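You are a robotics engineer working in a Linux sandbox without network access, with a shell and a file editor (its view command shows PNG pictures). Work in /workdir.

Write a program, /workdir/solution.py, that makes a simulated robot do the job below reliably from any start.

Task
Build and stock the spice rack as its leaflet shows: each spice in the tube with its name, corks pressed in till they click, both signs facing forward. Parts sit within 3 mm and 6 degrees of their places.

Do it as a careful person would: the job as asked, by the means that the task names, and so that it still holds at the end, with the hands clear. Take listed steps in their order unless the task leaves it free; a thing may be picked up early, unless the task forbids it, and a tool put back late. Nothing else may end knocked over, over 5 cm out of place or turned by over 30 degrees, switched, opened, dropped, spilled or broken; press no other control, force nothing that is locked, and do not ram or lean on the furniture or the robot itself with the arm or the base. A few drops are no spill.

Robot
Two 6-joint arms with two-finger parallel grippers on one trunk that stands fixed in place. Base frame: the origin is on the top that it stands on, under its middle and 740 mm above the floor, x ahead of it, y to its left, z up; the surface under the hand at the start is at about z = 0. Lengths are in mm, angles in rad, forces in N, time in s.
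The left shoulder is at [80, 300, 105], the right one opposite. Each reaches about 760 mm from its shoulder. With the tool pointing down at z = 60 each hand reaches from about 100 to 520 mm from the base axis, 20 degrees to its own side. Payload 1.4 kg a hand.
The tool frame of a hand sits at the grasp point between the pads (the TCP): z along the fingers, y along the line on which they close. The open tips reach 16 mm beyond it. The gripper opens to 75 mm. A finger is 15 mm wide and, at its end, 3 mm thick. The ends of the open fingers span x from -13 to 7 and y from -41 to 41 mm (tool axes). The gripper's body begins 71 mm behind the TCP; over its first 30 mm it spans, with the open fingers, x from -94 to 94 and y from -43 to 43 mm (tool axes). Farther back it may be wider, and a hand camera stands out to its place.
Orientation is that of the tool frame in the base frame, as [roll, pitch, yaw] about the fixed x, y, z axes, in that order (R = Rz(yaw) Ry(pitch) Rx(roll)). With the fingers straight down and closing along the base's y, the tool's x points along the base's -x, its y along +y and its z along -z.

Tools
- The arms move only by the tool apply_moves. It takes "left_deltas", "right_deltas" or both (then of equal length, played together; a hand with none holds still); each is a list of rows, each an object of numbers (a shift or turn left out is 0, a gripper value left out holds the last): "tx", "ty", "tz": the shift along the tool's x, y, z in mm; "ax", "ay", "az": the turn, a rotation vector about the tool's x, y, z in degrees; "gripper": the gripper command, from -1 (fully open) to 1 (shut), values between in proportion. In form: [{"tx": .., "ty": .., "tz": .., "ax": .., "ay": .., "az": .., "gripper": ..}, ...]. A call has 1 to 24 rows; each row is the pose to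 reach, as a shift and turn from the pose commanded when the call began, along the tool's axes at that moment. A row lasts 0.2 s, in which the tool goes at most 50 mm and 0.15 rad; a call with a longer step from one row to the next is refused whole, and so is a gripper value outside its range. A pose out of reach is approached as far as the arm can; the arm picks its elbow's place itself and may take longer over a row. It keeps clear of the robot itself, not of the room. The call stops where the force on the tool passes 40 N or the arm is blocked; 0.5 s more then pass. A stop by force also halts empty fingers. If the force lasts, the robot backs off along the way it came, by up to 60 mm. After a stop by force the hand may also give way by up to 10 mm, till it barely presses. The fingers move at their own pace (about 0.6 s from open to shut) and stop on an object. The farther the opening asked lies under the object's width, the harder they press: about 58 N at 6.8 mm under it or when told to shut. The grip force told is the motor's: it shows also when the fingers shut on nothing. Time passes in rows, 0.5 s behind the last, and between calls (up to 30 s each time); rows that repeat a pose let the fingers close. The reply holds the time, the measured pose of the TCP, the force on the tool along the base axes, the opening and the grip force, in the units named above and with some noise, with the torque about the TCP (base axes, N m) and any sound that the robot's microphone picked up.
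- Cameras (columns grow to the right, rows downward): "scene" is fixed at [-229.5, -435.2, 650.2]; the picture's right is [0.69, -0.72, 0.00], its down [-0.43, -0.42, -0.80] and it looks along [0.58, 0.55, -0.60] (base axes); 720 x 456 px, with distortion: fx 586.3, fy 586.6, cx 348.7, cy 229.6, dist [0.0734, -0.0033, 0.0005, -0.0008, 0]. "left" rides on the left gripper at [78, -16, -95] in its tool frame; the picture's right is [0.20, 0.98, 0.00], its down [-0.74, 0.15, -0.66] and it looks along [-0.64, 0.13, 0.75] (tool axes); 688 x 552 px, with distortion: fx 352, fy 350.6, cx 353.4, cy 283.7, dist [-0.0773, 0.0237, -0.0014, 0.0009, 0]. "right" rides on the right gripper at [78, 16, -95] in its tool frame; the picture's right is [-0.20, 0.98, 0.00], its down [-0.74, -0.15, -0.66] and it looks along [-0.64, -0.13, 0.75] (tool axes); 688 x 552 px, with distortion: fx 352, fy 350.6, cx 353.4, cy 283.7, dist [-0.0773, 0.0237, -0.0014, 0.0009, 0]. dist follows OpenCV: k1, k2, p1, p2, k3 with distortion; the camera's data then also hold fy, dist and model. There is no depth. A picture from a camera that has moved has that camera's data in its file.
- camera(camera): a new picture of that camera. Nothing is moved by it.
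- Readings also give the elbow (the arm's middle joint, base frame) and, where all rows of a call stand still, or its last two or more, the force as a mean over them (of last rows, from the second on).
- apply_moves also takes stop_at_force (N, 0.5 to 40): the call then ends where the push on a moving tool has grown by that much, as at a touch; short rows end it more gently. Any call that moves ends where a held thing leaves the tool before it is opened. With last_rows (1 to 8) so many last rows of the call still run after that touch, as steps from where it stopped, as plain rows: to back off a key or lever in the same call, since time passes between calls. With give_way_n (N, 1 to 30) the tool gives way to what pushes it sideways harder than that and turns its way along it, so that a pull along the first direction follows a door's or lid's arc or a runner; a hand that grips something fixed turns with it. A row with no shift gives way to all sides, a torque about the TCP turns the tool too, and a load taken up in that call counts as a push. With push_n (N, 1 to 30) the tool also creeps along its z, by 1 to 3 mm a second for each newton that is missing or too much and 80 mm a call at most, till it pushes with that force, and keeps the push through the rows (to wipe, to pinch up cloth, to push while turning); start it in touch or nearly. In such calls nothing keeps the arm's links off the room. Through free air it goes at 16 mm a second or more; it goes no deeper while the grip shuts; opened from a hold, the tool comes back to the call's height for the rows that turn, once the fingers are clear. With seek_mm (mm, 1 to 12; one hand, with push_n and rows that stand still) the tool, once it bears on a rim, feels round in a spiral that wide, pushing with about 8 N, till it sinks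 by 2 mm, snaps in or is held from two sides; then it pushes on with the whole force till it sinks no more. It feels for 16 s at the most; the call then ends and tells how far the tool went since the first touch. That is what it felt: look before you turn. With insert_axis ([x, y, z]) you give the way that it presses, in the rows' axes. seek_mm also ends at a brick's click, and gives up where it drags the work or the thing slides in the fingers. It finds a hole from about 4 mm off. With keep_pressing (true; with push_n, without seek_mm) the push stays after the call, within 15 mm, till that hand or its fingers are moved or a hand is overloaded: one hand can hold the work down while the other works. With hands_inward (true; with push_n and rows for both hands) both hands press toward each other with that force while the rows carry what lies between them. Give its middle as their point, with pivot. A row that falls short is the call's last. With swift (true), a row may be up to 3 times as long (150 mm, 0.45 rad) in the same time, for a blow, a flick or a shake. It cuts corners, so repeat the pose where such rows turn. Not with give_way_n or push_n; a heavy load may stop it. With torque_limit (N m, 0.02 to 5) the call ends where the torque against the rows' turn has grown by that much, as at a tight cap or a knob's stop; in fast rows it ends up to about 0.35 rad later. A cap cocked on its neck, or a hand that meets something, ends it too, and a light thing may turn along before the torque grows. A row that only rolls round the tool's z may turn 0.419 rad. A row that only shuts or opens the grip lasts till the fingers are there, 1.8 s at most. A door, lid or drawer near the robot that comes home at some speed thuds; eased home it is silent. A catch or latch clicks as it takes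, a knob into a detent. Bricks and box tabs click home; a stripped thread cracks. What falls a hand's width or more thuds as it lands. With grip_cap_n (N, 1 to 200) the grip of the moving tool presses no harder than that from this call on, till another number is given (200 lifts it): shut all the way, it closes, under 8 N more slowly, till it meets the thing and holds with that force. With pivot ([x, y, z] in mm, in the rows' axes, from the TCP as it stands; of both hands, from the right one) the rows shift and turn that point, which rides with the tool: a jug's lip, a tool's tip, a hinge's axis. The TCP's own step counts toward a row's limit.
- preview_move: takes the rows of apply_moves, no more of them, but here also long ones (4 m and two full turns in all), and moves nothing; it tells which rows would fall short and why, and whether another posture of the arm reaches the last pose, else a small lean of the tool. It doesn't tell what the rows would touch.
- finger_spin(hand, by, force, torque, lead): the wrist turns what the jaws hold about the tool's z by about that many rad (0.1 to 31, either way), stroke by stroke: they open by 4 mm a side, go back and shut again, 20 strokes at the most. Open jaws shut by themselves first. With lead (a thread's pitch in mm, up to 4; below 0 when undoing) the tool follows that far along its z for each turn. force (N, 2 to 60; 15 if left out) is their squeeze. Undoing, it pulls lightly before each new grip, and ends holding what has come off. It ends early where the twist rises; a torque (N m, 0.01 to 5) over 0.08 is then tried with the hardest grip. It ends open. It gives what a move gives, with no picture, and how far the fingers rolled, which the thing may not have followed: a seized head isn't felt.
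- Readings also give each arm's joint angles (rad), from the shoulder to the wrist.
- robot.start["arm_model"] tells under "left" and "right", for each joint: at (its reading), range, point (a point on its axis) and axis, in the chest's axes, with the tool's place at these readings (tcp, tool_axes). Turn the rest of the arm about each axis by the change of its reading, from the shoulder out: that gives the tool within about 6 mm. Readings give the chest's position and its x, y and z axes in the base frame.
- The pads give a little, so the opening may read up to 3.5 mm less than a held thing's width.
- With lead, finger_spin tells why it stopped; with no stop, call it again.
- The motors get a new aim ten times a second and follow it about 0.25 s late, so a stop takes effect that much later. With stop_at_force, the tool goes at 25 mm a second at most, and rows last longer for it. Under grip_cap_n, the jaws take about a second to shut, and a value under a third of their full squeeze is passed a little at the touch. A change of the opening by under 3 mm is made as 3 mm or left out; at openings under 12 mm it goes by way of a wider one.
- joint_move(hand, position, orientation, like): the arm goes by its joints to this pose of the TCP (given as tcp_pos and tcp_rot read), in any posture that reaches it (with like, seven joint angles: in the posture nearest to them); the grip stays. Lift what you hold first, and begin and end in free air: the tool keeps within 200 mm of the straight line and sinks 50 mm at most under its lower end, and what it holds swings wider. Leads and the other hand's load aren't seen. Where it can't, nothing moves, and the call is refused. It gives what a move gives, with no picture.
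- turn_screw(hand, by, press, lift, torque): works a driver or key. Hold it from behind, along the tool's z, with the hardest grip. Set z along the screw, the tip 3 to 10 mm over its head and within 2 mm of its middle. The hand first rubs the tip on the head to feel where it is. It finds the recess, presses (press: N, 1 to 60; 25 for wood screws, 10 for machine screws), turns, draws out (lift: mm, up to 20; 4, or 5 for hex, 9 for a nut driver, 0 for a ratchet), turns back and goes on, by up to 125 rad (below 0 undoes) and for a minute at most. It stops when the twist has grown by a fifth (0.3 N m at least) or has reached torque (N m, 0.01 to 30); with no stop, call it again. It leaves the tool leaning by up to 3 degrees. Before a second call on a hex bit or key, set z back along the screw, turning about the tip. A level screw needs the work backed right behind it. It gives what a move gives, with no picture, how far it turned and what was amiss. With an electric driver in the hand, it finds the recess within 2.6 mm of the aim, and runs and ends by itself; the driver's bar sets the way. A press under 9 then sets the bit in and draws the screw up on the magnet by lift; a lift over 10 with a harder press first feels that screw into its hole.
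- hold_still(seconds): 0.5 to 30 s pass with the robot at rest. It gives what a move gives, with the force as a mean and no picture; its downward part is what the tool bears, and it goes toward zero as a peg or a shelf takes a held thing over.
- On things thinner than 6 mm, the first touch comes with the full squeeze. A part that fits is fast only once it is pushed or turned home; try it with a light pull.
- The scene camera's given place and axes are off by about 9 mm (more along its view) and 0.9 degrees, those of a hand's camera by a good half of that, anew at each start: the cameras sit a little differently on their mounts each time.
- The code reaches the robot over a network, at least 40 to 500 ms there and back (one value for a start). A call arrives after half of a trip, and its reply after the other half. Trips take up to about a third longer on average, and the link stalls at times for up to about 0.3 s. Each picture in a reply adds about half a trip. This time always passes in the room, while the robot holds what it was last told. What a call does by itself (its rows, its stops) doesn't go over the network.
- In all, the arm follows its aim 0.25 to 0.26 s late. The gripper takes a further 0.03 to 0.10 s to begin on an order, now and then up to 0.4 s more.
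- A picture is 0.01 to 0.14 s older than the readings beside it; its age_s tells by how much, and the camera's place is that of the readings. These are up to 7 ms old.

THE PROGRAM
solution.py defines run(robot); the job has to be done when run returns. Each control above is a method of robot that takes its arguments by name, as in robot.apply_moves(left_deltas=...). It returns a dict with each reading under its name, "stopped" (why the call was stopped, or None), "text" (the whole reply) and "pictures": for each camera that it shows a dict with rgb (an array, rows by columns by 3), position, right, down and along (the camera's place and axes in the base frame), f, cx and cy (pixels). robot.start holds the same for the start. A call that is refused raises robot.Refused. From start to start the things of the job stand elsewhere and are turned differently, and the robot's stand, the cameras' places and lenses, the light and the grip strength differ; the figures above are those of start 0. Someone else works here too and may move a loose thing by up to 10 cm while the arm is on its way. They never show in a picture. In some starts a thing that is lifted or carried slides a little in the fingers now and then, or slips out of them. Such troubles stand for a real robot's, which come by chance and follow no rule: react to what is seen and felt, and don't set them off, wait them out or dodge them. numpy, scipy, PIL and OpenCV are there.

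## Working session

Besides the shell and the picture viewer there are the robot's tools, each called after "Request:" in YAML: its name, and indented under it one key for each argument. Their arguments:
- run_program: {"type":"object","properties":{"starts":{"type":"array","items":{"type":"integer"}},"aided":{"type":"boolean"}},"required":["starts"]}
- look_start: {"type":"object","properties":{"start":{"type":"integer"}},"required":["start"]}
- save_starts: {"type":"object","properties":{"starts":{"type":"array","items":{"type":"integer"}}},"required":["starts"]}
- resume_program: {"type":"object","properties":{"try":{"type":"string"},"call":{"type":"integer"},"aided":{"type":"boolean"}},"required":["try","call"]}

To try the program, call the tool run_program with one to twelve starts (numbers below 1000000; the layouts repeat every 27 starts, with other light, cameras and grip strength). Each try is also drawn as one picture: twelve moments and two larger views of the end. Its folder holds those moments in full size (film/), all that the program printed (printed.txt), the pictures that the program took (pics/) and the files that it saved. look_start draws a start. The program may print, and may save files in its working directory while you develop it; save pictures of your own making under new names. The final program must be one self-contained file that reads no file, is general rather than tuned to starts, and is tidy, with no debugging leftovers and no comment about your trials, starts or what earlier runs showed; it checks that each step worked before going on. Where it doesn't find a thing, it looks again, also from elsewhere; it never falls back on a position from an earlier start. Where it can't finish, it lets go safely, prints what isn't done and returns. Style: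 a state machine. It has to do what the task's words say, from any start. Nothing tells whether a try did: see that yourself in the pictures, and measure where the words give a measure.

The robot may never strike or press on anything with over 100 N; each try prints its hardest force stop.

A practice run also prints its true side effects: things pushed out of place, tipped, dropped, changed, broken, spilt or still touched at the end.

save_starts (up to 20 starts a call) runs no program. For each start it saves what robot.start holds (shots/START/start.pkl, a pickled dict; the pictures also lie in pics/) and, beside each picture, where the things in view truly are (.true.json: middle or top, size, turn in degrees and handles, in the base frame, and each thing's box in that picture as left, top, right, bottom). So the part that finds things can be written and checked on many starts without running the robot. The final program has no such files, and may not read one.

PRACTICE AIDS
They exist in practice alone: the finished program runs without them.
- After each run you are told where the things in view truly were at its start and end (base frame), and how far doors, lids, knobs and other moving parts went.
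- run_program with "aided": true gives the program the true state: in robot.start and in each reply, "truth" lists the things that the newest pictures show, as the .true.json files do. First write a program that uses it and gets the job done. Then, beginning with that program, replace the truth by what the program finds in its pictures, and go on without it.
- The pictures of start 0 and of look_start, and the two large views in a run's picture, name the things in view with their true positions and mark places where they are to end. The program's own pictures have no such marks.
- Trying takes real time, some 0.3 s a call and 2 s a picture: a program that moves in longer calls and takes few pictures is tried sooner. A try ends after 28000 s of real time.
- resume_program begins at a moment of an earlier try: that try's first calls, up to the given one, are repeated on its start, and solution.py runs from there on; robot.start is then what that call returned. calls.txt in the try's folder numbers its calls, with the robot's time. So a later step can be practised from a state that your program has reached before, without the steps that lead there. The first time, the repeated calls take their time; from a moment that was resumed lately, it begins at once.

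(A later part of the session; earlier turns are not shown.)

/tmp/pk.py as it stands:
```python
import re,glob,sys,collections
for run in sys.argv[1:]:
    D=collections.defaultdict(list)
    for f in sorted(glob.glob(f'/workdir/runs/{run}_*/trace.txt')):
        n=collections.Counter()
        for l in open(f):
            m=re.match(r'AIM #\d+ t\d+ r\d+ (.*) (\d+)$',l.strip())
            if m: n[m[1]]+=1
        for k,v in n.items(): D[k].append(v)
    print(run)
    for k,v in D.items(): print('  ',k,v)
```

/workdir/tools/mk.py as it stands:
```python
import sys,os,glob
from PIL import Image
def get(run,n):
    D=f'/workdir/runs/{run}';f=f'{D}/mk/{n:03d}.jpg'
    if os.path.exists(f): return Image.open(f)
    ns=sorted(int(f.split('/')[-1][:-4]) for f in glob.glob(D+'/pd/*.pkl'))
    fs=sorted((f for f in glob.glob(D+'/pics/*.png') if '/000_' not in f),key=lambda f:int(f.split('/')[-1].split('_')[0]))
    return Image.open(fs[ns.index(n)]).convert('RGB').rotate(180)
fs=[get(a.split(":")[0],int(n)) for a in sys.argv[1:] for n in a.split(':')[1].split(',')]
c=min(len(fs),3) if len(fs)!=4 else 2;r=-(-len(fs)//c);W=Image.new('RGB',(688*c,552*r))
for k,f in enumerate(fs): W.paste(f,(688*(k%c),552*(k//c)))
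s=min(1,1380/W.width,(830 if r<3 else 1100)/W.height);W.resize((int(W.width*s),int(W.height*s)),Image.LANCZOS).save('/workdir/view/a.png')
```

Request:
run_program:
  starts: [235,236,237,238,239,240,241,242,243,244,245,246]

```text
start 235: the program ran to its end; ended at 2246 s after 649 calls; force stops 0; side effects: none; picture: runs/041_start235/film.png
truly, at the start (base frame, mm): rack base middle [387.0, 83.0, 11.0], turned 82.0 degrees; top rail middle [256.0, 76.0, 6.0], turned -87.0 degrees; rack upright middle [326.0, -95.0, 42.0], turned -96.0 degrees; rack upright middle [320.0, -151.0, 42.0], turned -96.0 degrees; red-labelled tube middle [351.0, 353.0, 53.0], turned -7.0 degrees; long cinnamon bark middle [427.0, 249.0, 45.0], turned -90.0 degrees; blue-labelled tube middle [118.0, 130.0, 53.0], turned 66.0 degrees; vanilla pod bundle middle [337.0, 249.0, 47.0], turned -90.0 degrees; green-labelled tube middle [179.0, 68.0, 53.0], turned 142.0 degrees; lemongrass stalk middle [247.0, 249.0, 47.0], turned -90.0 degrees; header sign middle [396.0, -131.0, 90.0], turned -96.0 degrees; price sign middle [256.0, -116.0, 23.0], turned -96.0 degrees; cork stopper middle [119.0, 56.0, 13.0], turned -20.0 degrees; cork stopper middle [152.0, -69.0, 13.0], turned -133.0 degrees; cork stopper middle [20.0, -95.0, 13.0], turned -89.0 degrees; iron bridge middle [410.0, -315.0, 27.0], turned -90.0 degrees
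truly, at the end (base frame, mm): rack base middle [316.0, 84.0, 11.0], turned -87.0 degrees; top rail middle [315.0, 84.0, 76.0], turned -87.0 degrees; rack upright middle [311.0, 174.0, 46.0], turned -87.0 degrees; rack upright middle [321.0, -6.0, 46.0], turned -87.0 degrees; red-labelled tube middle [313.0, 136.0, 63.0], turned -65.0 degrees; long cinnamon bark middle [316.0, 137.0, 54.0], turned -136.0 degrees; blue-labelled tube middle [315.0, 84.0, 63.0], turned 71.0 degrees; vanilla pod bundle middle [313.0, 84.0, 56.0], turned -115.0 degrees; green-labelled tube middle [318.0, 32.0, 63.0], turned 157.0 degrees; lemongrass stalk middle [318.0, 32.0, 56.0], turned -147.0 degrees; header sign middle [352.0, 85.0, 95.0], turned -87.0 degrees; price sign middle [281.0, 81.0, 28.0], turned -87.0 degrees; cork stopper middle [318.0, 32.0, 117.0], turned -1.0 degrees; cork stopper middle [313.0, 136.0, 117.0], turned -100.0 degrees; cork stopper middle [315.0, 84.0, 117.0], turned -176.0 degrees; napkin middle [128.0, 517.0, 17.0], its own corners [[145.0, 559.0, 1.0], [205.0, 531.0, 13.0], [173.0, 482.0, 10.0], [17.0, 543.0, 1.0]], 30% lying open
REACH: the top rail has been moved
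left upright: in place
right upright: in place
top rail: in place
red tube: in place
blue tube: in place
green tube: in place
cinnamon: in place
vanilla: in place
lemongrass: in place
cork of the red tube: in place
cork of the blue tube: in place
cork of the green tube: in place
price sign: in place
header sign: in place
The spice rack is built and stocked.

start 236: the program ran to its end; ended at 2214 s after 627 calls; force stops 0; side effects: none; picture: runs/041_start236/film.png
truly, at the start (base frame, mm): rack base middle [377.0, 279.0, 11.0], turned -86.0 degrees; top rail middle [250.0, 290.0, 6.0], turned -96.0 degrees; rack upright middle [365.0, 106.0, 42.0], turned -97.0 degrees; rack upright middle [358.0, 51.0, 42.0], turned -97.0 degrees; red-labelled tube middle [365.0, 560.0, 53.0], turned 8.0 degrees; long cinnamon bark middle [427.0, 449.0, 45.0], turned -90.0 degrees; blue-labelled tube middle [139.0, 495.0, 53.0], turned -12.0 degrees; vanilla pod bundle middle [337.0, 449.0, 47.0], turned -90.0 degrees; green-labelled tube middle [175.0, 435.0, 53.0], turned 106.0 degrees; lemongrass stalk middle [247.0, 449.0, 47.0], turned -90.0 degrees; header sign middle [435.0, 69.0, 90.0], turned -97.0 degrees; price sign middle [295.0, 87.0, 23.0], turned -97.0 degrees; cork stopper middle [353.0, -46.0, 13.0], turned -149.0 degrees; cork stopper middle [544.0, 1.0, 13.0], turned -1.0 degrees; cork stopper middle [130.0, 190.0, 13.0], turned -52.0 degrees; walnut mill box middle [402.0, -310.0, 67.0], turned -90.0 degrees
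truly, at the end (base frame, mm): rack base middle [377.0, 279.0, 11.0], turned -86.0 degrees; top rail middle [377.0, 279.0, 76.0], turned 94.0 degrees; rack upright middle [383.0, 190.0, 46.0], turned -86.0 degrees; rack upright middle [370.0, 369.0, 46.0], turned -86.0 degrees; red-labelled tube middle [374.0, 331.0, 63.0], turned -33.0 degrees; long cinnamon bark middle [373.0, 331.0, 54.0], turned -116.0 degrees; blue-labelled tube middle [376.0, 279.0, 63.0], turned -98.0 degrees; vanilla pod bundle middle [375.0, 279.0, 56.0], turned -115.0 degrees; green-labelled tube middle [380.0, 228.0, 63.0], turned 5.0 degrees; lemongrass stalk middle [381.0, 228.0, 56.0], turned -146.0 degrees; header sign middle [413.0, 281.0, 95.0], turned -86.0 degrees; price sign middle [342.0, 276.0, 28.0], turned -86.0 degrees; cork stopper middle [380.0, 228.0, 117.0], turned -159.0 degrees; cork stopper middle [376.0, 279.0, 117.0], turned -56.0 degrees; cork stopper middle [374.0, 331.0, 117.0], turned 103.0 degrees; filling stand middle [337.0, 480.0, 9.0], turned -90.0 degrees
cork of the blue tube: found
cork of the green tube: found
left upright: in place
right upright: in place
top rail: in place
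red tube: in place
blue tube: in place
green tube: in place
cinnamon: in place
vanilla: in place
lemongrass: in place
cork of the red tube: in place
cork of the blue tube: in place
cork of the green tube: in place
price sign: in place
CHECK: the header sign isn't in its place
header sign: found
header sign: in place
The spice rack is built and stocked.

start 237: the program ran to its end; ended at 2105 s after 658 calls; force stops 0; side effects: none; picture: runs/041_start237/film.png
truly, at the start (base frame, mm): rack base middle [370.0, 64.0, 11.0], turned -101.0 degrees; top rail middle [223.0, 21.0, 6.0], turned -89.0 degrees; rack upright middle [372.0, -114.0, 42.0], turned -92.0 degrees; rack upright middle [370.0, -170.0, 42.0], turned -92.0 degrees; red-labelled tube middle [61.0, 124.0, 53.0], turned 67.0 degrees; long cinnamon bark middle [434.0, 229.0, 45.0], turned -93.0 degrees; blue-labelled tube middle [370.0, 359.0, 53.0], turned 134.0 degrees; vanilla pod bundle middle [344.0, 233.0, 47.0], turned -93.0 degrees; green-labelled tube middle [119.0, 154.0, 53.0], turned -24.0 degrees; lemongrass stalk middle [254.0, 238.0, 47.0], turned -93.0 degrees; header sign middle [445.0, -144.0, 90.0], turned -92.0 degrees; price sign middle [304.0, -139.0, 23.0], turned -92.0 degrees; cork stopper middle [125.0, -153.0, 13.0], turned -126.0 degrees; cork stopper middle [116.0, 0.0, 13.0], turned -74.0 degrees; cork stopper middle [622.0, -121.0, 13.0], turned 11.0 degrees; iron bridge middle [410.0, -315.0, 27.0], turned -90.0 degrees
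truly, at the end (base frame, mm): rack base middle [370.0, 64.0, 11.0], turned -101.0 degrees; top rail middle [369.0, 63.0, 76.0], turned -101.0 degrees; rack upright middle [387.0, 152.0, 46.0], turned -101.0 degrees; rack upright middle [352.0, -24.0, 46.0], turned -101.0 degrees; red-labelled tube middle [379.0, 114.0, 63.0], turned 88.0 degrees; long cinnamon bark middle [377.0, 115.0, 54.0], turned -99.0 degrees; blue-labelled tube middle [369.0, 64.0, 63.0], turned 76.0 degrees; vanilla pod bundle middle [367.0, 65.0, 56.0], turned -118.0 degrees; green-labelled tube middle [359.0, 13.0, 63.0], turned 57.0 degrees; lemongrass stalk middle [359.0, 14.0, 56.0], turned -144.0 degrees; header sign middle [405.0, 57.0, 95.0], turned -101.0 degrees; price sign middle [335.0, 70.0, 28.0], turned -101.0 degrees; cork stopper middle [369.0, 64.0, 117.0], turned -61.0 degrees; cork stopper middle [379.0, 114.0, 117.0], turned 171.0 degrees; cork stopper middle [359.0, 13.0, 117.0], turned 0.0 degrees; napkin middle [128.0, 517.0, 17.0], its own corners [[145.0, 559.0, 1.0], [205.0, 531.0, 13.0], [173.0, 482.0, 10.0], [17.0, 543.0, 1.0]], 30% lying open
cork of the green tube: found
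left upright: in place
right upright: in place
top rail: in place
red tube: in place
blue tube: in place
green tube: in place
cinnamon: in place
vanilla: in place
lemongrass: in place
cork of the red tube: in place
cork of the blue tube: in place
cork of the green tube: in place
price sign: in place
header sign: in place
The spice rack is built and stocked.

start 238: the program ran to its end; ended at 1757 s after 562 calls; force stops 0; side effects: none; picture: runs/041_start238/film.png
truly, at the start (base frame, mm): rack base middle [400.0, 137.0, 11.0], turned -86.0 degrees; top rail middle [289.0, 112.0, 6.0], turned -91.0 degrees; rack upright middle [357.0, -76.0, 42.0], turned -92.0 degrees; rack upright middle [355.0, -132.0, 42.0], turned -92.0 degrees; red-labelled tube middle [204.0, 414.0, 53.0], turned 149.0 degrees; long cinnamon bark middle [435.0, 290.0, 45.0], turned -89.0 degrees; blue-labelled tube middle [363.0, 410.0, 53.0], turned -93.0 degrees; vanilla pod bundle middle [345.0, 289.0, 47.0], turned -89.0 degrees; green-labelled tube middle [150.0, 213.0, 53.0], turned -156.0 degrees; lemongrass stalk middle [255.0, 288.0, 47.0], turned -89.0 degrees; header sign middle [430.0, -107.0, 90.0], turned -92.0 degrees; price sign middle [289.0, -102.0, 23.0], turned -92.0 degrees; cork stopper middle [218.0, 148.0, 13.0], turned 60.0 degrees; cork stopper middle [137.0, -198.0, 13.0], turned -159.0 degrees; cork stopper middle [203.0, -146.0, 13.0], turned -134.0 degrees; iron bridge middle [410.0, -265.0, 27.0], turned -90.0 degrees
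truly, at the end (base frame, mm): rack base middle [400.0, 137.0, 11.0], turned -86.0 degrees; top rail middle [400.0, 138.0, 76.0], turned -86.0 degrees; rack upright middle [393.0, 227.0, 46.0], turned -86.0 degrees; rack upright middle [405.0, 48.0, 46.0], turned -86.0 degrees; red-labelled tube middle [395.0, 189.0, 63.0], turned 63.0 degrees; long cinnamon bark middle [396.0, 189.0, 54.0], turned -101.0 degrees; blue-labelled tube middle [400.0, 138.0, 63.0], turned -134.0 degrees; vanilla pod bundle middle [400.0, 138.0, 56.0], turned -116.0 degrees; green-labelled tube middle [403.0, 86.0, 63.0], turned 165.0 degrees; lemongrass stalk middle [403.0, 86.0, 56.0], turned -147.0 degrees; header sign middle [436.0, 138.0, 95.0], turned -86.0 degrees; price sign middle [365.0, 134.0, 28.0], turned -86.0 degrees; cork stopper middle [395.0, 189.0, 117.0], turned 49.0 degrees; cork stopper middle [400.0, 138.0, 117.0], turned -109.0 degrees; cork stopper middle [403.0, 86.0, 117.0], turned -55.0 degrees; napkin middle [128.0, 567.0, 17.0], its own corners [[145.0, 609.0, 1.0], [205.0, 581.0, 13.0], [173.0, 532.0, 10.0], [17.0, 593.0, 1.0]], 30% lying open
left upright: in place
right upright: in place
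top rail: in place
red tube: in place
blue tube: in place
green tube: in place
cinnamon: in place
vanilla: in place
lemongrass: in place
cork of the red tube: in place
REACH: the cork of the blue tube isn't where it was
cork of the blue tube: found
cork of the green tube: in place
cork of the blue tube: in place
price sign: in place
header sign: in place
The spice rack is built and stocked.

start 239: the program ran to its end; ended at 1776 s after 566 calls; force stops 0; side effects: none; picture: runs/041_start239/film.png
truly, at the start (base frame, mm): rack base middle [398.0, 364.0, 11.0], turned -94.0 degrees; top rail middle [156.0, 431.0, 6.0], turned 3.0 degrees; rack upright middle [363.0, 186.0, 42.0], turned -100.0 degrees; rack upright middle [354.0, 131.0, 42.0], turned -100.0 degrees; red-labelled tube middle [112.0, 498.0, 53.0], turned -172.0 degrees; long cinnamon bark middle [427.0, 549.0, 45.0], turned -90.0 degrees; blue-labelled tube middle [390.0, 658.0, 53.0], turned -83.0 degrees; vanilla pod bundle middle [337.0, 549.0, 47.0], turned -90.0 degrees; green-labelled tube middle [139.0, 549.0, 53.0], turned -28.0 degrees; lemongrass stalk middle [247.0, 549.0, 47.0], turned -90.0 degrees; header sign middle [431.0, 146.0, 90.0], turned -100.0 degrees; price sign middle [292.0, 170.0, 23.0], turned -100.0 degrees; cork stopper middle [221.0, 215.0, 13.0], turned 61.0 degrees; cork stopper middle [517.0, 109.0, 13.0], turned -15.0 degrees; cork stopper middle [190.0, 367.0, 13.0], turned -165.0 degrees; steel crank middle [367.0, -381.0, 9.0], turned -90.0 degrees
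truly, at the end (base frame, mm): rack base middle [398.0, 364.0, 11.0], turned -94.0 degrees; top rail middle [398.0, 363.0, 76.0], turned -94.0 degrees; rack upright middle [404.0, 454.0, 46.0], turned -94.0 degrees; rack upright middle [392.0, 274.0, 46.0], turned -94.0 degrees; red-labelled tube middle [401.0, 415.0, 63.0], turned 154.0 degrees; long cinnamon bark middle [397.0, 417.0, 54.0], turned -111.0 degrees; blue-labelled tube middle [398.0, 363.0, 63.0], turned -118.0 degrees; vanilla pod bundle middle [397.0, 364.0, 56.0], turned -123.0 degrees; green-labelled tube middle [394.0, 311.0, 63.0], turned -109.0 degrees; lemongrass stalk middle [395.0, 310.0, 56.0], turned -139.0 degrees; header sign middle [434.0, 361.0, 95.0], turned -94.0 degrees; price sign middle [363.0, 367.0, 28.0], turned -94.0 degrees; cork stopper middle [394.0, 311.0, 117.0], turned 103.0 degrees; cork stopper middle [401.0, 415.0, 117.0], turned -4.0 degrees; cork stopper middle [398.0, 363.0, 117.0], turned 177.0 degrees; filling stand middle [337.0, 580.0, 9.0], turned -90.0 degrees
left upright: in place
right upright: in place
top rail: in place
red tube: in place
blue tube: in place
green tube: in place
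cinnamon: in place
vanilla: in place
lemongrass: in place
cork of the red tube: in place
cork of the blue tube: in place
cork of the green tube: in place
price sign: in place
header sign: in place
The spice rack is built and stocked.

start 240: the program ran to its end; ended at 1680 s after 551 calls; force stops 0; side effects: none; picture: runs/041_start240/film.png
truly, at the start (base frame, mm): rack base middle [383.0, 80.0, 11.0], turned -77.0 degrees; top rail middle [245.0, 67.0, 6.0], turned -85.0 degrees; rack upright middle [377.0, -107.0, 42.0], turned -90.0 degrees; rack upright middle [377.0, -163.0, 42.0], turned -90.0 degrees; red-labelled tube middle [112.0, 176.0, 53.0], turned -81.0 degrees; long cinnamon bark middle [434.0, 238.0, 45.0], turned -90.0 degrees; blue-labelled tube middle [254.0, 356.0, 53.0], turned 113.0 degrees; vanilla pod bundle middle [344.0, 238.0, 47.0], turned -90.0 degrees; green-labelled tube middle [240.0, -80.0, 53.0], turned -156.0 degrees; lemongrass stalk middle [254.0, 237.0, 47.0], turned -90.0 degrees; header sign middle [451.0, -135.0, 90.0], turned -90.0 degrees; price sign middle [310.0, -135.0, 23.0], turned -90.0 degrees; cork stopper middle [158.0, 61.0, 13.0], turned 128.0 degrees; cork stopper middle [171.0, -135.0, 13.0], turned 18.0 degrees; cork stopper middle [239.0, -142.0, 13.0], turned -157.0 degrees; iron bridge middle [410.0, -315.0, 27.0], turned -90.0 degrees
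truly, at the end (base frame, mm): rack base middle [383.0, 80.0, 11.0], turned -77.0 degrees; top rail middle [382.0, 80.0, 76.0], turned -77.0 degrees; rack upright middle [362.0, 168.0, 46.0], turned -77.0 degrees; rack upright middle [403.0, -8.0, 46.0], turned -77.0 degrees; red-labelled tube middle [370.0, 131.0, 63.0], turned -81.0 degrees; long cinnamon bark middle [370.0, 131.0, 54.0], turned -106.0 degrees; blue-labelled tube middle [382.0, 80.0, 63.0], turned 37.0 degrees; vanilla pod bundle middle [382.0, 80.0, 56.0], turned -107.0 degrees; green-labelled tube middle [394.0, 30.0, 63.0], turned -141.0 degrees; lemongrass stalk middle [395.0, 30.0, 56.0], turned -134.0 degrees; header sign middle [418.0, 87.0, 95.0], turned -77.0 degrees; price sign middle [348.0, 71.0, 28.0], turned -77.0 degrees; cork stopper middle [370.0, 131.0, 117.0], turned 156.0 degrees; cork stopper middle [382.0, 80.0, 117.0], turned 47.0 degrees; cork stopper middle [394.0, 30.0, 117.0], turned -127.0 degrees; napkin middle [128.0, 517.0, 17.0], its own corners [[145.0, 559.0, 1.0], [205.0, 531.0, 13.0], [173.0, 482.0, 10.0], [17.0, 543.0, 1.0]], 30% lying open
left upright: in place
right upright: in place
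top rail: in place
red tube: in place
blue tube: in place
green tube: in place
cinnamon: in place
vanilla: in place
lemongrass: in place
cork of the red tube: in place
cork of the blue tube: in place
cork of the green tube: in place
price sign: in place
header sign: in place
The spice rack is built and stocked.

start 241: the program ran to its end; ended at 1875 s after 590 calls; force stops 0; side effects: none; picture: runs/041_start241/film.png
truly, at the start (base frame, mm): rack base middle [403.0, 73.0, 11.0], turned -95.0 degrees; top rail middle [248.0, 73.0, 6.0], turned -98.0 degrees; rack upright middle [377.0, -107.0, 42.0], turned -90.0 degrees; rack upright middle [377.0, -163.0, 42.0], turned -90.0 degrees; red-labelled tube middle [101.0, 158.0, 53.0], turned 67.0 degrees; long cinnamon bark middle [433.0, 230.0, 45.0], turned -93.0 degrees; blue-labelled tube middle [297.0, 356.0, 53.0], turned -14.0 degrees; vanilla pod bundle middle [343.0, 235.0, 47.0], turned -93.0 degrees; green-labelled tube middle [124.0, 66.0, 53.0], turned -155.0 degrees; lemongrass stalk middle [253.0, 240.0, 47.0], turned -93.0 degrees; header sign middle [451.0, -135.0, 90.0], turned -90.0 degrees; price sign middle [310.0, -135.0, 23.0], turned -90.0 degrees; cork stopper middle [101.0, 9.0, 13.0], turned 46.0 degrees; cork stopper middle [245.0, -100.0, 13.0], turned 1.0 degrees; cork stopper middle [256.0, -154.0, 13.0], turned -169.0 degrees; iron bridge middle [410.0, -315.0, 27.0], turned -90.0 degrees
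truly, at the end (base frame, mm): rack base middle [403.0, 73.0, 11.0], turned -95.0 degrees; top rail middle [402.0, 73.0, 76.0], turned -95.0 degrees; rack upright middle [410.0, 163.0, 46.0], turned -95.0 degrees; rack upright middle [394.0, -16.0, 46.0], turned -95.0 degrees; red-labelled tube middle [407.0, 125.0, 63.0], turned 75.0 degrees; long cinnamon bark middle [407.0, 125.0, 54.0], turned -110.0 degrees; blue-labelled tube middle [402.0, 73.0, 63.0], turned -63.0 degrees; vanilla pod bundle middle [404.0, 73.0, 56.0], turned -109.0 degrees; green-labelled tube middle [397.0, 22.0, 63.0], turned -117.0 degrees; lemongrass stalk middle [400.0, 20.0, 56.0], turned -155.0 degrees; header sign middle [439.0, 71.0, 95.0], turned -95.0 degrees; price sign middle [368.0, 76.0, 28.0], turned -95.0 degrees; cork stopper middle [402.0, 73.0, 117.0], turned -33.0 degrees; cork stopper middle [397.0, 22.0, 117.0], turned 26.0 degrees; cork stopper middle [407.0, 125.0, 117.0], turned 155.0 degrees; napkin middle [128.0, 517.0, 17.0], its own corners [[145.0, 559.0, 1.0], [205.0, 531.0, 13.0], [173.0, 482.0, 10.0], [17.0, 543.0, 1.0]], 30% lying open
left upright: in place
right upright: in place
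top rail: in place
red tube: in place
blue tube: in place
green tube: in place
cinnamon: in place
vanilla: in place
lemongrass: in place
cork of the red tube: in place
REACH: the cork of the blue tube isn't where it was
cork of the blue tube: found
cork of the green tube: in place
cork of the blue tube: in place
price sign: in place
header sign: in place
The spice rack is built and stocked.

start 242: the program ran to its end; ended at 2134 s after 583 calls; force stops 0; side effects: none; picture: runs/041_start242/film.png
truly, at the start (base frame, mm): rack base middle [393.0, 93.0, 11.0], turned -104.0 degrees; top rail middle [173.0, 97.0, 6.0], turned -92.0 degrees; rack upright middle [311.0, -100.0, 42.0], turned -75.0 degrees; rack upright middle [325.0, -154.0, 42.0], turned -75.0 degrees; red-labelled tube middle [397.0, 362.0, 53.0], turned 30.0 degrees; long cinnamon bark middle [427.0, 249.0, 45.0], turned -90.0 degrees; blue-labelled tube middle [260.0, 98.0, 53.0], turned 95.0 degrees; vanilla pod bundle middle [337.0, 249.0, 47.0], turned -90.0 degrees; green-labelled tube middle [302.0, 363.0, 53.0], turned -6.0 degrees; lemongrass stalk middle [247.0, 249.0, 47.0], turned -90.0 degrees; header sign middle [389.0, -108.0, 90.0], turned -75.0 degrees; price sign middle [253.0, -145.0, 23.0], turned -75.0 degrees; cork stopper middle [84.0, 50.0, 13.0], turned 156.0 degrees; cork stopper middle [508.0, -192.0, 13.0], turned -106.0 degrees; cork stopper middle [236.0, 40.0, 13.0], turned 30.0 degrees; iron bridge middle [410.0, -315.0, 27.0], turned -90.0 degrees
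truly, at the end (base frame, mm): rack base middle [393.0, 93.0, 11.0], turned -104.0 degrees; top rail middle [394.0, 92.0, 76.0], turned -104.0 degrees; rack upright middle [415.0, 180.0, 46.0], turned -104.0 degrees; rack upright middle [372.0, 5.0, 46.0], turned -104.0 degrees; red-labelled tube middle [406.0, 142.0, 63.0], turned -11.0 degrees; long cinnamon bark middle [406.0, 143.0, 54.0], turned -101.0 degrees; blue-labelled tube middle [393.0, 93.0, 63.0], turned 109.0 degrees; vanilla pod bundle middle [395.0, 93.0, 56.0], turned -104.0 degrees; green-labelled tube middle [380.0, 42.0, 63.0], turned -66.0 degrees; lemongrass stalk middle [382.0, 43.0, 56.0], turned -150.0 degrees; header sign middle [428.0, 83.0, 95.0], turned -104.0 degrees; price sign middle [359.0, 101.0, 28.0], turned -104.0 degrees; cork stopper middle [393.0, 93.0, 117.0], turned -128.0 degrees; cork stopper middle [406.0, 142.0, 117.0], turned -76.0 degrees; cork stopper middle [380.0, 42.0, 117.0], turned 15.0 degrees; napkin middle [128.0, 517.0, 17.0], its own corners [[145.0, 559.0, 1.0], [205.0, 531.0, 13.0], [173.0, 482.0, 10.0], [17.0, 543.0, 1.0]], 30% lying open
left upright: in place
right upright: in place
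top rail: in place
red tube: in place
blue tube: in place
green tube: in place
cinnamon: in place
vanilla: in place
lemongrass: in place
cork of the red tube: in place
cork of the blue tube: in place
cork of the green tube: in place
price sign: in place
header sign: in place
The spice rack is built and stocked.

start 243: the program ran to its end; ended at 1842 s after 581 calls; force stops 0; side effects: none; picture: runs/041_start243/film.png
truly, at the start (base frame, mm): rack base middle [405.0, 62.0, 11.0], turned -81.0 degrees; top rail middle [188.0, 114.0, 6.0], turned 159.0 degrees; rack upright middle [339.0, -115.0, 42.0], turned -82.0 degrees; rack upright middle [346.0, -171.0, 42.0], turned -82.0 degrees; red-labelled tube middle [369.0, 361.0, 53.0], turned 61.0 degrees; long cinnamon bark middle [436.0, 243.0, 45.0], turned -89.0 degrees; blue-labelled tube middle [435.0, 303.0, 58.0], turned -89.0 degrees; vanilla pod bundle middle [346.0, 242.0, 47.0], turned -89.0 degrees; green-labelled tube middle [124.0, 221.0, 53.0], turned -127.0 degrees; lemongrass stalk middle [256.0, 241.0, 47.0], turned -89.0 degrees; header sign middle [416.0, -133.0, 90.0], turned -82.0 degrees; price sign middle [276.0, -152.0, 23.0], turned -82.0 degrees; cork stopper middle [218.0, -3.0, 13.0], turned -83.0 degrees; cork stopper middle [133.0, -118.0, 13.0], turned -126.0 degrees; cork stopper middle [144.0, -56.0, 13.0], turned -90.0 degrees; iron bridge middle [410.0, -315.0, 27.0], turned -90.0 degrees
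truly, at the end (base frame, mm): rack base middle [405.0, 62.0, 11.0], turned -81.0 degrees; top rail middle [405.0, 63.0, 76.0], turned 99.0 degrees; rack upright middle [392.0, 152.0, 46.0], turned -81.0 degrees; rack upright middle [419.0, -26.0, 46.0], turned -81.0 degrees; red-labelled tube middle [398.0, 114.0, 63.0], turned 23.0 degrees; long cinnamon bark middle [400.0, 113.0, 54.0], turned -98.0 degrees; blue-labelled tube middle [405.0, 63.0, 63.0], turned -127.0 degrees; vanilla pod bundle middle [406.0, 64.0, 56.0], turned -112.0 degrees; green-labelled tube middle [414.0, 11.0, 63.0], turned 167.0 degrees; lemongrass stalk middle [414.0, 11.0, 56.0], turned -143.0 degrees; header sign middle [441.0, 67.0, 95.0], turned -81.0 degrees; price sign middle [371.0, 57.0, 28.0], turned -81.0 degrees; cork stopper middle [405.0, 63.0, 117.0], turned -74.0 degrees; cork stopper middle [398.0, 114.0, 117.0], turned -42.0 degrees; cork stopper middle [414.0, 11.0, 117.0], turned -65.0 degrees; napkin middle [128.0, 517.0, 17.0], its own corners [[145.0, 559.0, 1.0], [205.0, 531.0, 13.0], [173.0, 482.0, 10.0], [17.0, 543.0, 1.0]], 30% lying open
left upright: in place
right upright: in place
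top rail: in place
red tube: in place
blue tube: in place
green tube: in place
cinnamon: in place
vanilla: in place
lemongrass: in place
cork of the red tube: in place
cork of the blue tube: in place
cork of the green tube: in place
price sign: in place
header sign: in place
The spice rack is built and stocked.

start 244: the program ran to its end; ended at 1794 s after 623 calls; force stops 0; side effects: none; picture: runs/041_start244/film.png
truly, at the start (base frame, mm): rack base middle [396.0, 180.0, 11.0], turned -78.0 degrees; top rail middle [166.0, 106.0, 6.0], turned 170.0 degrees; rack upright middle [360.0, -10.0, 42.0], turned -78.0 degrees; rack upright middle [372.0, -65.0, 42.0], turned -78.0 degrees; red-labelled tube middle [137.0, 399.0, 53.0], turned -97.0 degrees; long cinnamon bark middle [427.0, 349.0, 45.0], turned -90.0 degrees; blue-labelled tube middle [381.0, 463.0, 53.0], turned 5.0 degrees; vanilla pod bundle middle [337.0, 349.0, 47.0], turned -90.0 degrees; green-labelled tube middle [293.0, 203.0, 53.0], turned 147.0 degrees; lemongrass stalk middle [247.0, 349.0, 47.0], turned -90.0 degrees; header sign middle [438.0, -22.0, 90.0], turned -78.0 degrees; price sign middle [301.0, -52.0, 23.0], turned -78.0 degrees; cork stopper middle [180.0, -38.0, 13.0], turned -60.0 degrees; cork stopper middle [231.0, -95.0, 13.0], turned 14.0 degrees; cork stopper middle [148.0, -173.0, 13.0], turned 99.0 degrees; burr spindle middle [465.0, -250.0, 64.0], turned -90.0 degrees
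truly, at the end (base frame, mm): rack base middle [396.0, 180.0, 11.0], turned -78.0 degrees; top rail middle [395.0, 180.0, 76.0], turned 102.0 degrees; rack upright middle [377.0, 268.0, 46.0], turned -78.0 degrees; rack upright middle [414.0, 92.0, 46.0], turned -78.0 degrees; red-labelled tube middle [385.0, 230.0, 63.0], turned 141.0 degrees; long cinnamon bark middle [385.0, 231.0, 54.0], turned -106.0 degrees; blue-labelled tube middle [395.0, 180.0, 63.0], turned -42.0 degrees; vanilla pod bundle middle [396.0, 183.0, 56.0], turned -122.0 degrees; green-labelled tube middle [406.0, 129.0, 63.0], turned 142.0 degrees; lemongrass stalk middle [407.0, 129.0, 56.0], turned -169.0 degrees; header sign middle [432.0, 186.0, 95.0], turned -78.0 degrees; price sign middle [362.0, 174.0, 28.0], turned -78.0 degrees; cork stopper middle [385.0, 230.0, 117.0], turned -33.0 degrees; cork stopper middle [395.0, 180.0, 117.0], turned 41.0 degrees; cork stopper middle [406.0, 129.0, 117.0], turned -173.0 degrees; filling stand middle [337.0, 380.0, 9.0], turned -90.0 degrees
left upright: in place
right upright: in place
top rail: in place
red tube: in place
blue tube: in place
green tube: in place
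cinnamon: in place
vanilla: in place
lemongrass: in place
cork of the red tube: in place
cork of the blue tube: in place
GRASP: the left arm didn't get through: it fell short
GRASP: the left arm didn't get through: it fell short
cork of the green tube: in place
price sign: in place
header sign: in place
The spice rack is built and stocked.

start 245: the program ran to its end; ended at 1883 s after 604 calls; force stops 0; side effects: none; picture: runs/041_start245/film.png
truly, at the start (base frame, mm): rack base middle [398.0, 189.0, 11.0], turned -75.0 degrees; top rail middle [238.0, 64.0, 6.0], turned -95.0 degrees; rack upright middle [377.0, -55.0, 42.0], turned -87.0 degrees; red-labelled tube middle [261.0, 277.0, 53.0], turned -27.0 degrees; long cinnamon bark middle [427.0, 349.0, 45.0], turned -90.0 degrees; blue-labelled tube middle [458.0, 455.0, 53.0], turned -74.0 degrees; vanilla pod bundle middle [337.0, 349.0, 47.0], turned -90.0 degrees; green-labelled tube middle [167.0, 316.0, 53.0], turned 1.0 degrees; lemongrass stalk middle [247.0, 349.0, 47.0], turned -90.0 degrees; header sign middle [450.0, -24.0, 90.0], turned -87.0 degrees; price sign middle [309.0, -30.0, 23.0], turned -87.0 degrees; cork stopper middle [139.0, -160.0, 13.0], turned 161.0 degrees; cork stopper middle [357.0, -184.0, 13.0], turned 97.0 degrees; cork stopper middle [120.0, 145.0, 13.0], turned 175.0 degrees; burr spindle middle [465.0, -250.0, 64.0], turned -90.0 degrees; iron bridge middle [410.0, -215.0, 27.0], turned -90.0 degrees
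truly, at the end (base frame, mm): rack base middle [398.0, 189.0, 11.0], turned -75.0 degrees; top rail middle [398.0, 189.0, 76.0], turned -75.0 degrees; rack upright middle [375.0, 276.0, 46.0], turned -75.0 degrees; rack upright middle [421.0, 102.0, 46.0], turned -75.0 degrees; red-labelled tube middle [384.0, 239.0, 63.0], turned -57.0 degrees; long cinnamon bark middle [384.0, 239.0, 54.0], turned -105.0 degrees; blue-labelled tube middle [397.0, 189.0, 63.0], turned -104.0 degrees; vanilla pod bundle middle [397.0, 190.0, 56.0], turned -120.0 degrees; green-labelled tube middle [411.0, 139.0, 63.0], turned -103.0 degrees; lemongrass stalk middle [411.0, 140.0, 56.0], turned -164.0 degrees; header sign middle [433.0, 198.0, 95.0], turned -75.0 degrees; price sign middle [364.0, 180.0, 28.0], turned -75.0 degrees; cork stopper middle [397.0, 189.0, 117.0], turned 176.0 degrees; cork stopper middle [384.0, 239.0, 117.0], turned 66.0 degrees; cork stopper middle [411.0, 139.0, 117.0], turned 161.0 degrees; filling stand middle [337.0, 380.0, 9.0], turned -90.0 degrees
left upright: in place
right upright: in place
top rail: in place
red tube: in place
blue tube: in place
green tube: in place
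cinnamon: in place
vanilla: in place
lemongrass: in place
REACH: the cork of the red tube isn't where it was
cork of the red tube: found
cork of the blue tube: in place
cork of the green tube: in place
cork of the red tube: in place
price sign: in place
REACH: the header sign isn't where it was
header sign: found
header sign: in place
The spice rack is built and stocked.

start 246: the program ran to its end; ended at 1958 s after 609 calls; force stops 0; side effects: none; picture: runs/041_start246/film.png
truly, at the start (base frame, mm): rack base middle [383.0, 358.0, 11.0], turned -99.0 degrees; top rail middle [227.0, 361.0, 6.0], turned -90.0 degrees; rack upright middle [377.0, 193.0, 42.0], turned -90.0 degrees; rack upright middle [377.0, 137.0, 42.0], turned -90.0 degrees; red-labelled tube middle [307.0, 669.0, 53.0], turned -18.0 degrees; long cinnamon bark middle [427.0, 549.0, 45.0], turned -90.0 degrees; blue-labelled tube middle [122.0, 507.0, 53.0], turned -133.0 degrees; vanilla pod bundle middle [337.0, 549.0, 47.0], turned -90.0 degrees; green-labelled tube middle [178.0, 535.0, 53.0], turned -1.0 degrees; lemongrass stalk middle [247.0, 549.0, 47.0], turned -90.0 degrees; header sign middle [451.0, 165.0, 90.0], turned -90.0 degrees; price sign middle [310.0, 165.0, 23.0], turned -90.0 degrees; cork stopper middle [236.0, 202.0, 13.0], turned 108.0 degrees; cork stopper middle [218.0, 83.0, 13.0], turned -20.0 degrees; steel crank middle [367.0, -381.0, 9.0], turned -90.0 degrees; walnut mill box middle [402.0, -210.0, 67.0], turned -90.0 degrees
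truly, at the end (base frame, mm): rack base middle [383.0, 358.0, 11.0], turned -99.0 degrees; top rail middle [384.0, 358.0, 76.0], turned -99.0 degrees; rack upright middle [369.0, 269.0, 46.0], turned -99.0 degrees; rack upright middle [397.0, 447.0, 46.0], turned -99.0 degrees; red-labelled tube middle [391.0, 410.0, 63.0], turned -57.0 degrees; long cinnamon bark middle [391.0, 410.0, 54.0], turned -100.0 degrees; blue-labelled tube middle [384.0, 358.0, 63.0], turned -170.0 degrees; vanilla pod bundle middle [385.0, 358.0, 56.0], turned -127.0 degrees; green-labelled tube middle [375.0, 307.0, 63.0], turned -57.0 degrees; lemongrass stalk middle [376.0, 307.0, 56.0], turned -129.0 degrees; header sign middle [419.0, 352.0, 95.0], turned -99.0 degrees; price sign middle [348.0, 364.0, 28.0], turned -99.0 degrees; cork stopper middle [391.0, 410.0, 117.0], turned 143.0 degrees; cork stopper middle [384.0, 358.0, 117.0], turned 62.0 degrees; cork stopper middle [375.0, 307.0, 117.0], turned 165.0 degrees; filling stand middle [337.0, 580.0, 9.0], turned -90.0 degrees
cork of the green tube: found
left upright: in place
right upright: in place
top rail: in place
red tube: in place
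blue tube: in place
green tube: in place
cinnamon: in place
vanilla: in place
lemongrass: in place
cork of the red tube: in place
cork of the blue tube: in place
cork of the green tube: in place
price sign: in place
header sign: in place
The spice rack is built and stocked.
```

```bash
cd /workdir; for r in runs/041_*; do echo -n "${r:9} "; grep -E "wiggle|caught" $r/trace.txt | awk '{gsub(/[\[\]]/," ");if($1=="wiggle")printf("%s/%s ",$2,$4);else printf("%s | ",$2)}'; echo; done; python /tmp/pk.py 041 | tail -5; L=$(grep -n "plan cinnamon" runs/041_start239/trace.txt | head -1 | cut -d: -f1); sed -n "$L,+32p" runs/041_start239/trace.txt | cut -c1-160;  L=$(grep -n "plan header" runs/041_start236/trace.txt | head -1 | cut -d: -f1); sed -n "$L,\$p" runs/041_start236/trace.txt | grep -vE "locate_holder|look_at_grip" | cut -c1-130 | tail -70
```

```text
start235 -3.8/17.6 3.1/17.2 False | -4.9/17. 4.2/16.4 False | 1.1/6. 1.9/6.2 True | 
start236 -0.4/9.9 1.1/10.5 True | 0.7/7.2 2./8.2 True | 
start237 -4.9/18.8 2.5/18.2 False | -5.2/17.2 2.9/17.4 False | 0.8/5.3 1.6/5.2 True | 
start238 0./6. 0.8/5.4 True | 
start239 -0.3/6. 0.9/7.3 True | 
start240 3.9/17.2 11.6/17.1 False | 0.6/7. 1.8/5.7 True | 
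start241 0.3/6.4 1.8/5. True | 
start242 0.3/3.8 2.7/3.9 True | 
start243 -8.9/18.4 -1.9/18.3 False | -0.2/4.4 1.8/4.4 True | 
start244 0.2/5.3 0.7/5. True | 
start245 0.6/6.8 1.3/6. True | 
start246 4.2/19.5 12.1/21.6 False | -0.3/8.6 0.7/8.9 True | 
   cork of the red tube [1, 1, 1, 1, 1, 1, 1, 1, 1, 1, 1, 1]
   cork of the blue tube [1, 1, 1, 1, 1, 1, 1, 1, 1, 1, 1, 1]
   cork of the green tube [1, 1, 1, 1, 1, 1, 1, 1, 1, 1, 1, 1]
   price sign [1, 1, 2, 1, 1, 1, 1, 2, 1, 1, 1, 1]
   header sign [3, 2, 3, 1, 1, 2, 1, 1, 2, 1, 1, 2]
   plan cinnamon l20(0.1,0.1) cpu73
REACH #265 t800 r755 cinnamon [428.8 551.2   3.7]
   pic 268
    spot         sup 0.82 n  63 [-0.8  1.5 -0.6 -0.   0.   0. ] w2.5
GRASP #268 t806 r758 cinnamon
   pic 272
    spot         sup 0.82 n  63 [ 0.3 -0.6  0.6  0.   0.   0. ] w1.5
   gap 11.1
   pic 276
    look_at_grip sup 0.89 n  53 [ 0.2  0.4 -0.3  0.  -0.  -0. ] w2.5
CARRY #276 t820 r764 cinnamon
AIM #277 t824 r766 cinnamon 0
   pic 278
    look_at_grip sup 0.89 n  53 [-0.2  0.1  0.1 -0.  -0.   0. ] w2.5
    locate_holder sup 0.83 n 155 [ 1.2 -0.  -0.6 -0.  -0.   0.1] w2.5
    tube_sway    sup 0.74 n  66 [ 0.1 -0.  -0.   0.1  0.4  0. ] w0.5
   sway [-0.2 -0.8 -0. ]
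   pic 281
    look_at_grip sup 0.89 n  53 [-0.  0.  0. -0.  0.  0.] w2.5
    locate_holder sup 0.82 n 177 [ 0.9  0.5 -0.1 -0.  -0.   0.1] w2.5
    tube_sway    sup 0.73 n  66 [ 0.2  0.  -0.   0.1  0.4  0. ] w0.5
   sway [-0.2 -0.8 -0. ]
   sink 50.0 True [ 0.2 -0.  50.4  0.1 -0.1 -0.2] [0.3 0.1]
   sink 0 True [ 1.2  0.9  0.4  0.1 -0.2  0.2] [0.3 0.1]
   pic 291
    look_at_grip sup 0.75 n  26 [-0.4 -0.  -0.3  0.   0.  -0. ] w2.5
    locate_holder sup 0.71 n 249 [ 0.6  0.2 -0.5 -0.1 -0.   0.1] w2.5
    tube_sway    sup 0.67 n  73 [ 0.4 -0.1 -0.  -0.   0.2  0. ] w0.5
   sway [-0.1 -0.8 -0. ]
   pressed [-0.2  1.   1.2  0.2 -0.   0. ]
RELEASE #291 t886 r800 cinnamon
CHECK #293 t891 r802 cinnamon
   pic 294
   sink -2 True [ 1.  -3.2  1.8 -0.2 -0.4  0.1] [ 2.4 -0.6]
   pic 604
   pic 606
   wiggle [ 0.7 -3.4  7.2  0.  -0.8 -0.1]
   pic 608
   wiggle [ 2.  -2.6  8.2 -0.1  0.1  0.1]
   caught True
   pressed [ 1.  -2.7  2.2 -0.1 -0.2  0.2]
BALANCE #609 t2147 r1452 header sign
   pic 615
   lean bal -1.3
    balance      sup 0.76 n  97 [ 0.7 -0.3  0.3  0.7  0.  -0.2] w1
RELEASE #615 t2172 r1466 header sign
CHECK #617 t2178 r1467 header sign
   pic 618
   lean jud -1.6
    judge:header sign sup 0.84 n  85 [ 0.1  0.2 -0.  -0.9  0.2  0.4] w1
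INSPECT #618 t2178 r1468 header sign
   pic 621
   pic 623
   pic 626
    judge:left upright sup 0.82 n  63 [-0.1  0.   0.2 -0.9  0.8  0. ] w1
    judge:right upright sup 0.95 n  30 [ 0. -0.  0. -0. -0.  0.] w1
    judge:top rail sup 0.69 n 227 [-0.  -0.2  0.1  0.1 -0.   0. ] w1
    judge:red tube sup 0.89 n  59 [-0.1 -0.2  0.5  0.  -0.1  0. ] w1
    judge:blue tube sup 0.83 n  66 [ 0.1 -0.5  0.6  0.5  0.1  0. ] w1
    judge:green tube sup 0.61 n  60 [ 0.  -0.1 -0.5 -1.5 -0.5  0. ] w1
    judge:cinnamon sup 0.71 n  35 [-0.2 -0.1 -0.   0.3 -0.1  0. ] w3
    judge:vanilla sup 0.75 n  27 [ 0.5 -1.1  0.   0.6  0.2  0. ] w3
    judge:lemongrass sup 0.66 n  30 [ 0.2  1.1  0.3 -0.3  1.   0. ] w3
    judge:cork of the red tube sup 0.79 n  91 [-0.1  0.2  0.5  0.1  0.4  0. ] w1
    judge:cork of the blue tube sup 0.75 n 144 [ 0.8 -0.5  0.2 -0.3  0.7  0. ] w1
    judge:cork of the green tube sup 0.69 n 145 [ 0.2  0.1  0.7  0.7 -0.3  0. ] w1
   lean jud 1.2
    judge:price sign sup 0.87 n  69 [ 0.9  0.   0.5 -0.1  0.   0. ] w1
   lean jud -0.1
    judge:header sign sup 0.56 n  10 [-0.2  0.  -0.  -0.1 -0.  -0. ] w1
    judge:left upright sup 0.73 n  64 [-0.1  0.1  0.8 -0.8  0.6  0. ] w1
    judge:right upright sup 0.92 n  30 [-0.   0.1 -0.  -0.  -0.   0. ] w1
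    judge:top rail sup 0.73 n 223 [-0.1 -0.1  0.2  0.3 -0.1  0. ] w1
    judge:red tube sup 0.91 n  58 [-0.2 -0.1  0.8  0.3 -0.3  0. ] w1
    judge:blue tube sup 0.80 n  64 [ 0.2 -0.6  0.6  0.3 -0.1  0. ] w1
    judge:green tube sup 0.75 n  55 [ 0.  -0.1  0.2  0.1  0.1  0. ] w1
    judge:cinnamon sup 0.72 n  35 [-0.1 -0.1 -0.1 -0.1  0.2  0. ] w3
    judge:vanilla sup 0.59 n  42 [ 2.4  0.3  1.  -0.4  1.6  0. ] w3
    judge:lemongrass sup 0.61 n  34 [ 0.1  1.   0.2 -0.1  1.   0. ] w3
    judge:cork of the red tube sup 0.77 n 143 [ 0.   0.2  0.3 -0.1  0.4  0. ] w1
    judge:cork of the blue tube sup 0.74 n 142 [ 1.1 -0.5  0.1 -0.2  0.5  0. ] w1
    judge:cork of the green tube sup 0.70 n 142 [0.2 0.2 0.3 0.3 0.2 0. ] w1
   lean jud 1.0
    judge:price sign sup 0.92 n  71 [ 0.9  0.1  0.7 -0.2  0.  -0. ] w1
   lean jud -1.4
    judge:header sign sup 0.84 n  92 [ 0.9  0.   0.7 -0.   0.1  0. ] w1
    judge:left upright sup 0.53 n  30 [-0.  -0.1  0.  -0.1  0.   0. ] w1
    judge:right upright sup 0.70 n  43 [ 0.1  0.3 -0.  -0.6  0.   0. ] w1
    judge:top rail sup 0.64 n 219 [-0.  -0.1  0.4  0.4  0.2  0. ] w1
    judge:red tube sup 0.67 n  43 [-0.1 -0.1  0.6  0.3 -0.1  0. ] w1
    judge:blue tube sup 0.78 n  43 [-0.1 -0.1  0.5 -0.2  0.1  0. ] w1
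    judge:green tube sup 0.69 n  45 [-0.   0.1  0.4 -0.8  0.1  0. ] w1
    judge:cinnamon sup 0.61 n  33 [-0.1  0.5  0.2  0.3 -0.3  0. ] w3
    judge:vanilla sup 0.65 n  63 [-0.5 -0.8  0.3 -0.3 -0.6  0. ] w3
    judge:lemongrass sup 0.53 n  27 [ 0.5  2.9  0.7 -4.1  0.7  0. ] w3
    judge:cork of the red tube sup 0.55 n 120 [ 0.2  0.8 -0.1 -1.2 -0.2  0. ] w1
    judge:cork of the blue tube sup 0.67 n 124 [-0.1 -0.1 -0.1 -0.3 -0.2  0. ] w1
    judge:cork of the green tube sup 0.66 n 142 [-0.2 -0.2  0.4 -0.2 -0.   0. ] w1
   lean jud 0.3
    judge:price sign sup 0.53 n  69 [-0.4 -0.2  0.1  0.1  0.  -0.1] w1
   lean jud -1.9
    judge:header sign sup 0.74 n 106 [-0.1  0.1  0.8 -0.3  0.  -0.1] w1
END t2213 r1484 cpu142 mem359 calls627
```

```bash
cd /workdir && grep -n "judge:cinnamon" runs/041_start239/trace.txt | head; cat tools/zoom.py; python tools/mk.py 041_start239:276,281,291,294
```

```text
225:    judge:cinnamon sup 0.36 n  28 [-0.3 -1.  -0.2  1.4 -1.1  0. ] w3
507:    judge:cinnamon sup 0.58 n  36 [-2.4 -2.6 -0.3  0.7  0.5  0. ] w3
524:    judge:cinnamon sup 0.82 n  10 [-1.9 -0.8 -0.   0.7 -2.   0. ] w3
541:    judge:cinnamon sup 0.59 n  38 [-1.  -1.7  0.5  0.  -0.5  0. ] w3
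import sys,os,glob
from PIL import Image
def raw(run,n):
    D=f'/workdir/runs/{run}'
    ns=sorted(int(f.split('/')[-1][:-4]) for f in glob.glob(D+'/pd/*.pkl'))
    fs=sorted((f for f in glob.glob(D+'/pics/*.png') if '/000_' not in f),key=lambda f:int(f.split('/')[-1].split('_')[0]))
    return Image.open(fs[ns.index(n)]).convert('RGB').rotate(180)
run,ns=sys.argv[1].split(':');box=tuple(map(int,sys.argv[2].split(',')));k=float(sys.argv[3])
ims=[raw(run,int(n)).crop(box) for n in ns.split(',')];ims=[i.resize((int(i.width*k),int(i.height*k)),Image.LANCZOS).point(lambda v:255*(v/255)**.7) for i in ims]
W=Image.new('RGB',(sum(i.width for i in ims),ims[0].height))
for j,i in enumerate(ims): W.paste(i,(j*i.width,0))
W.save('/workdir/view/a.png')
```

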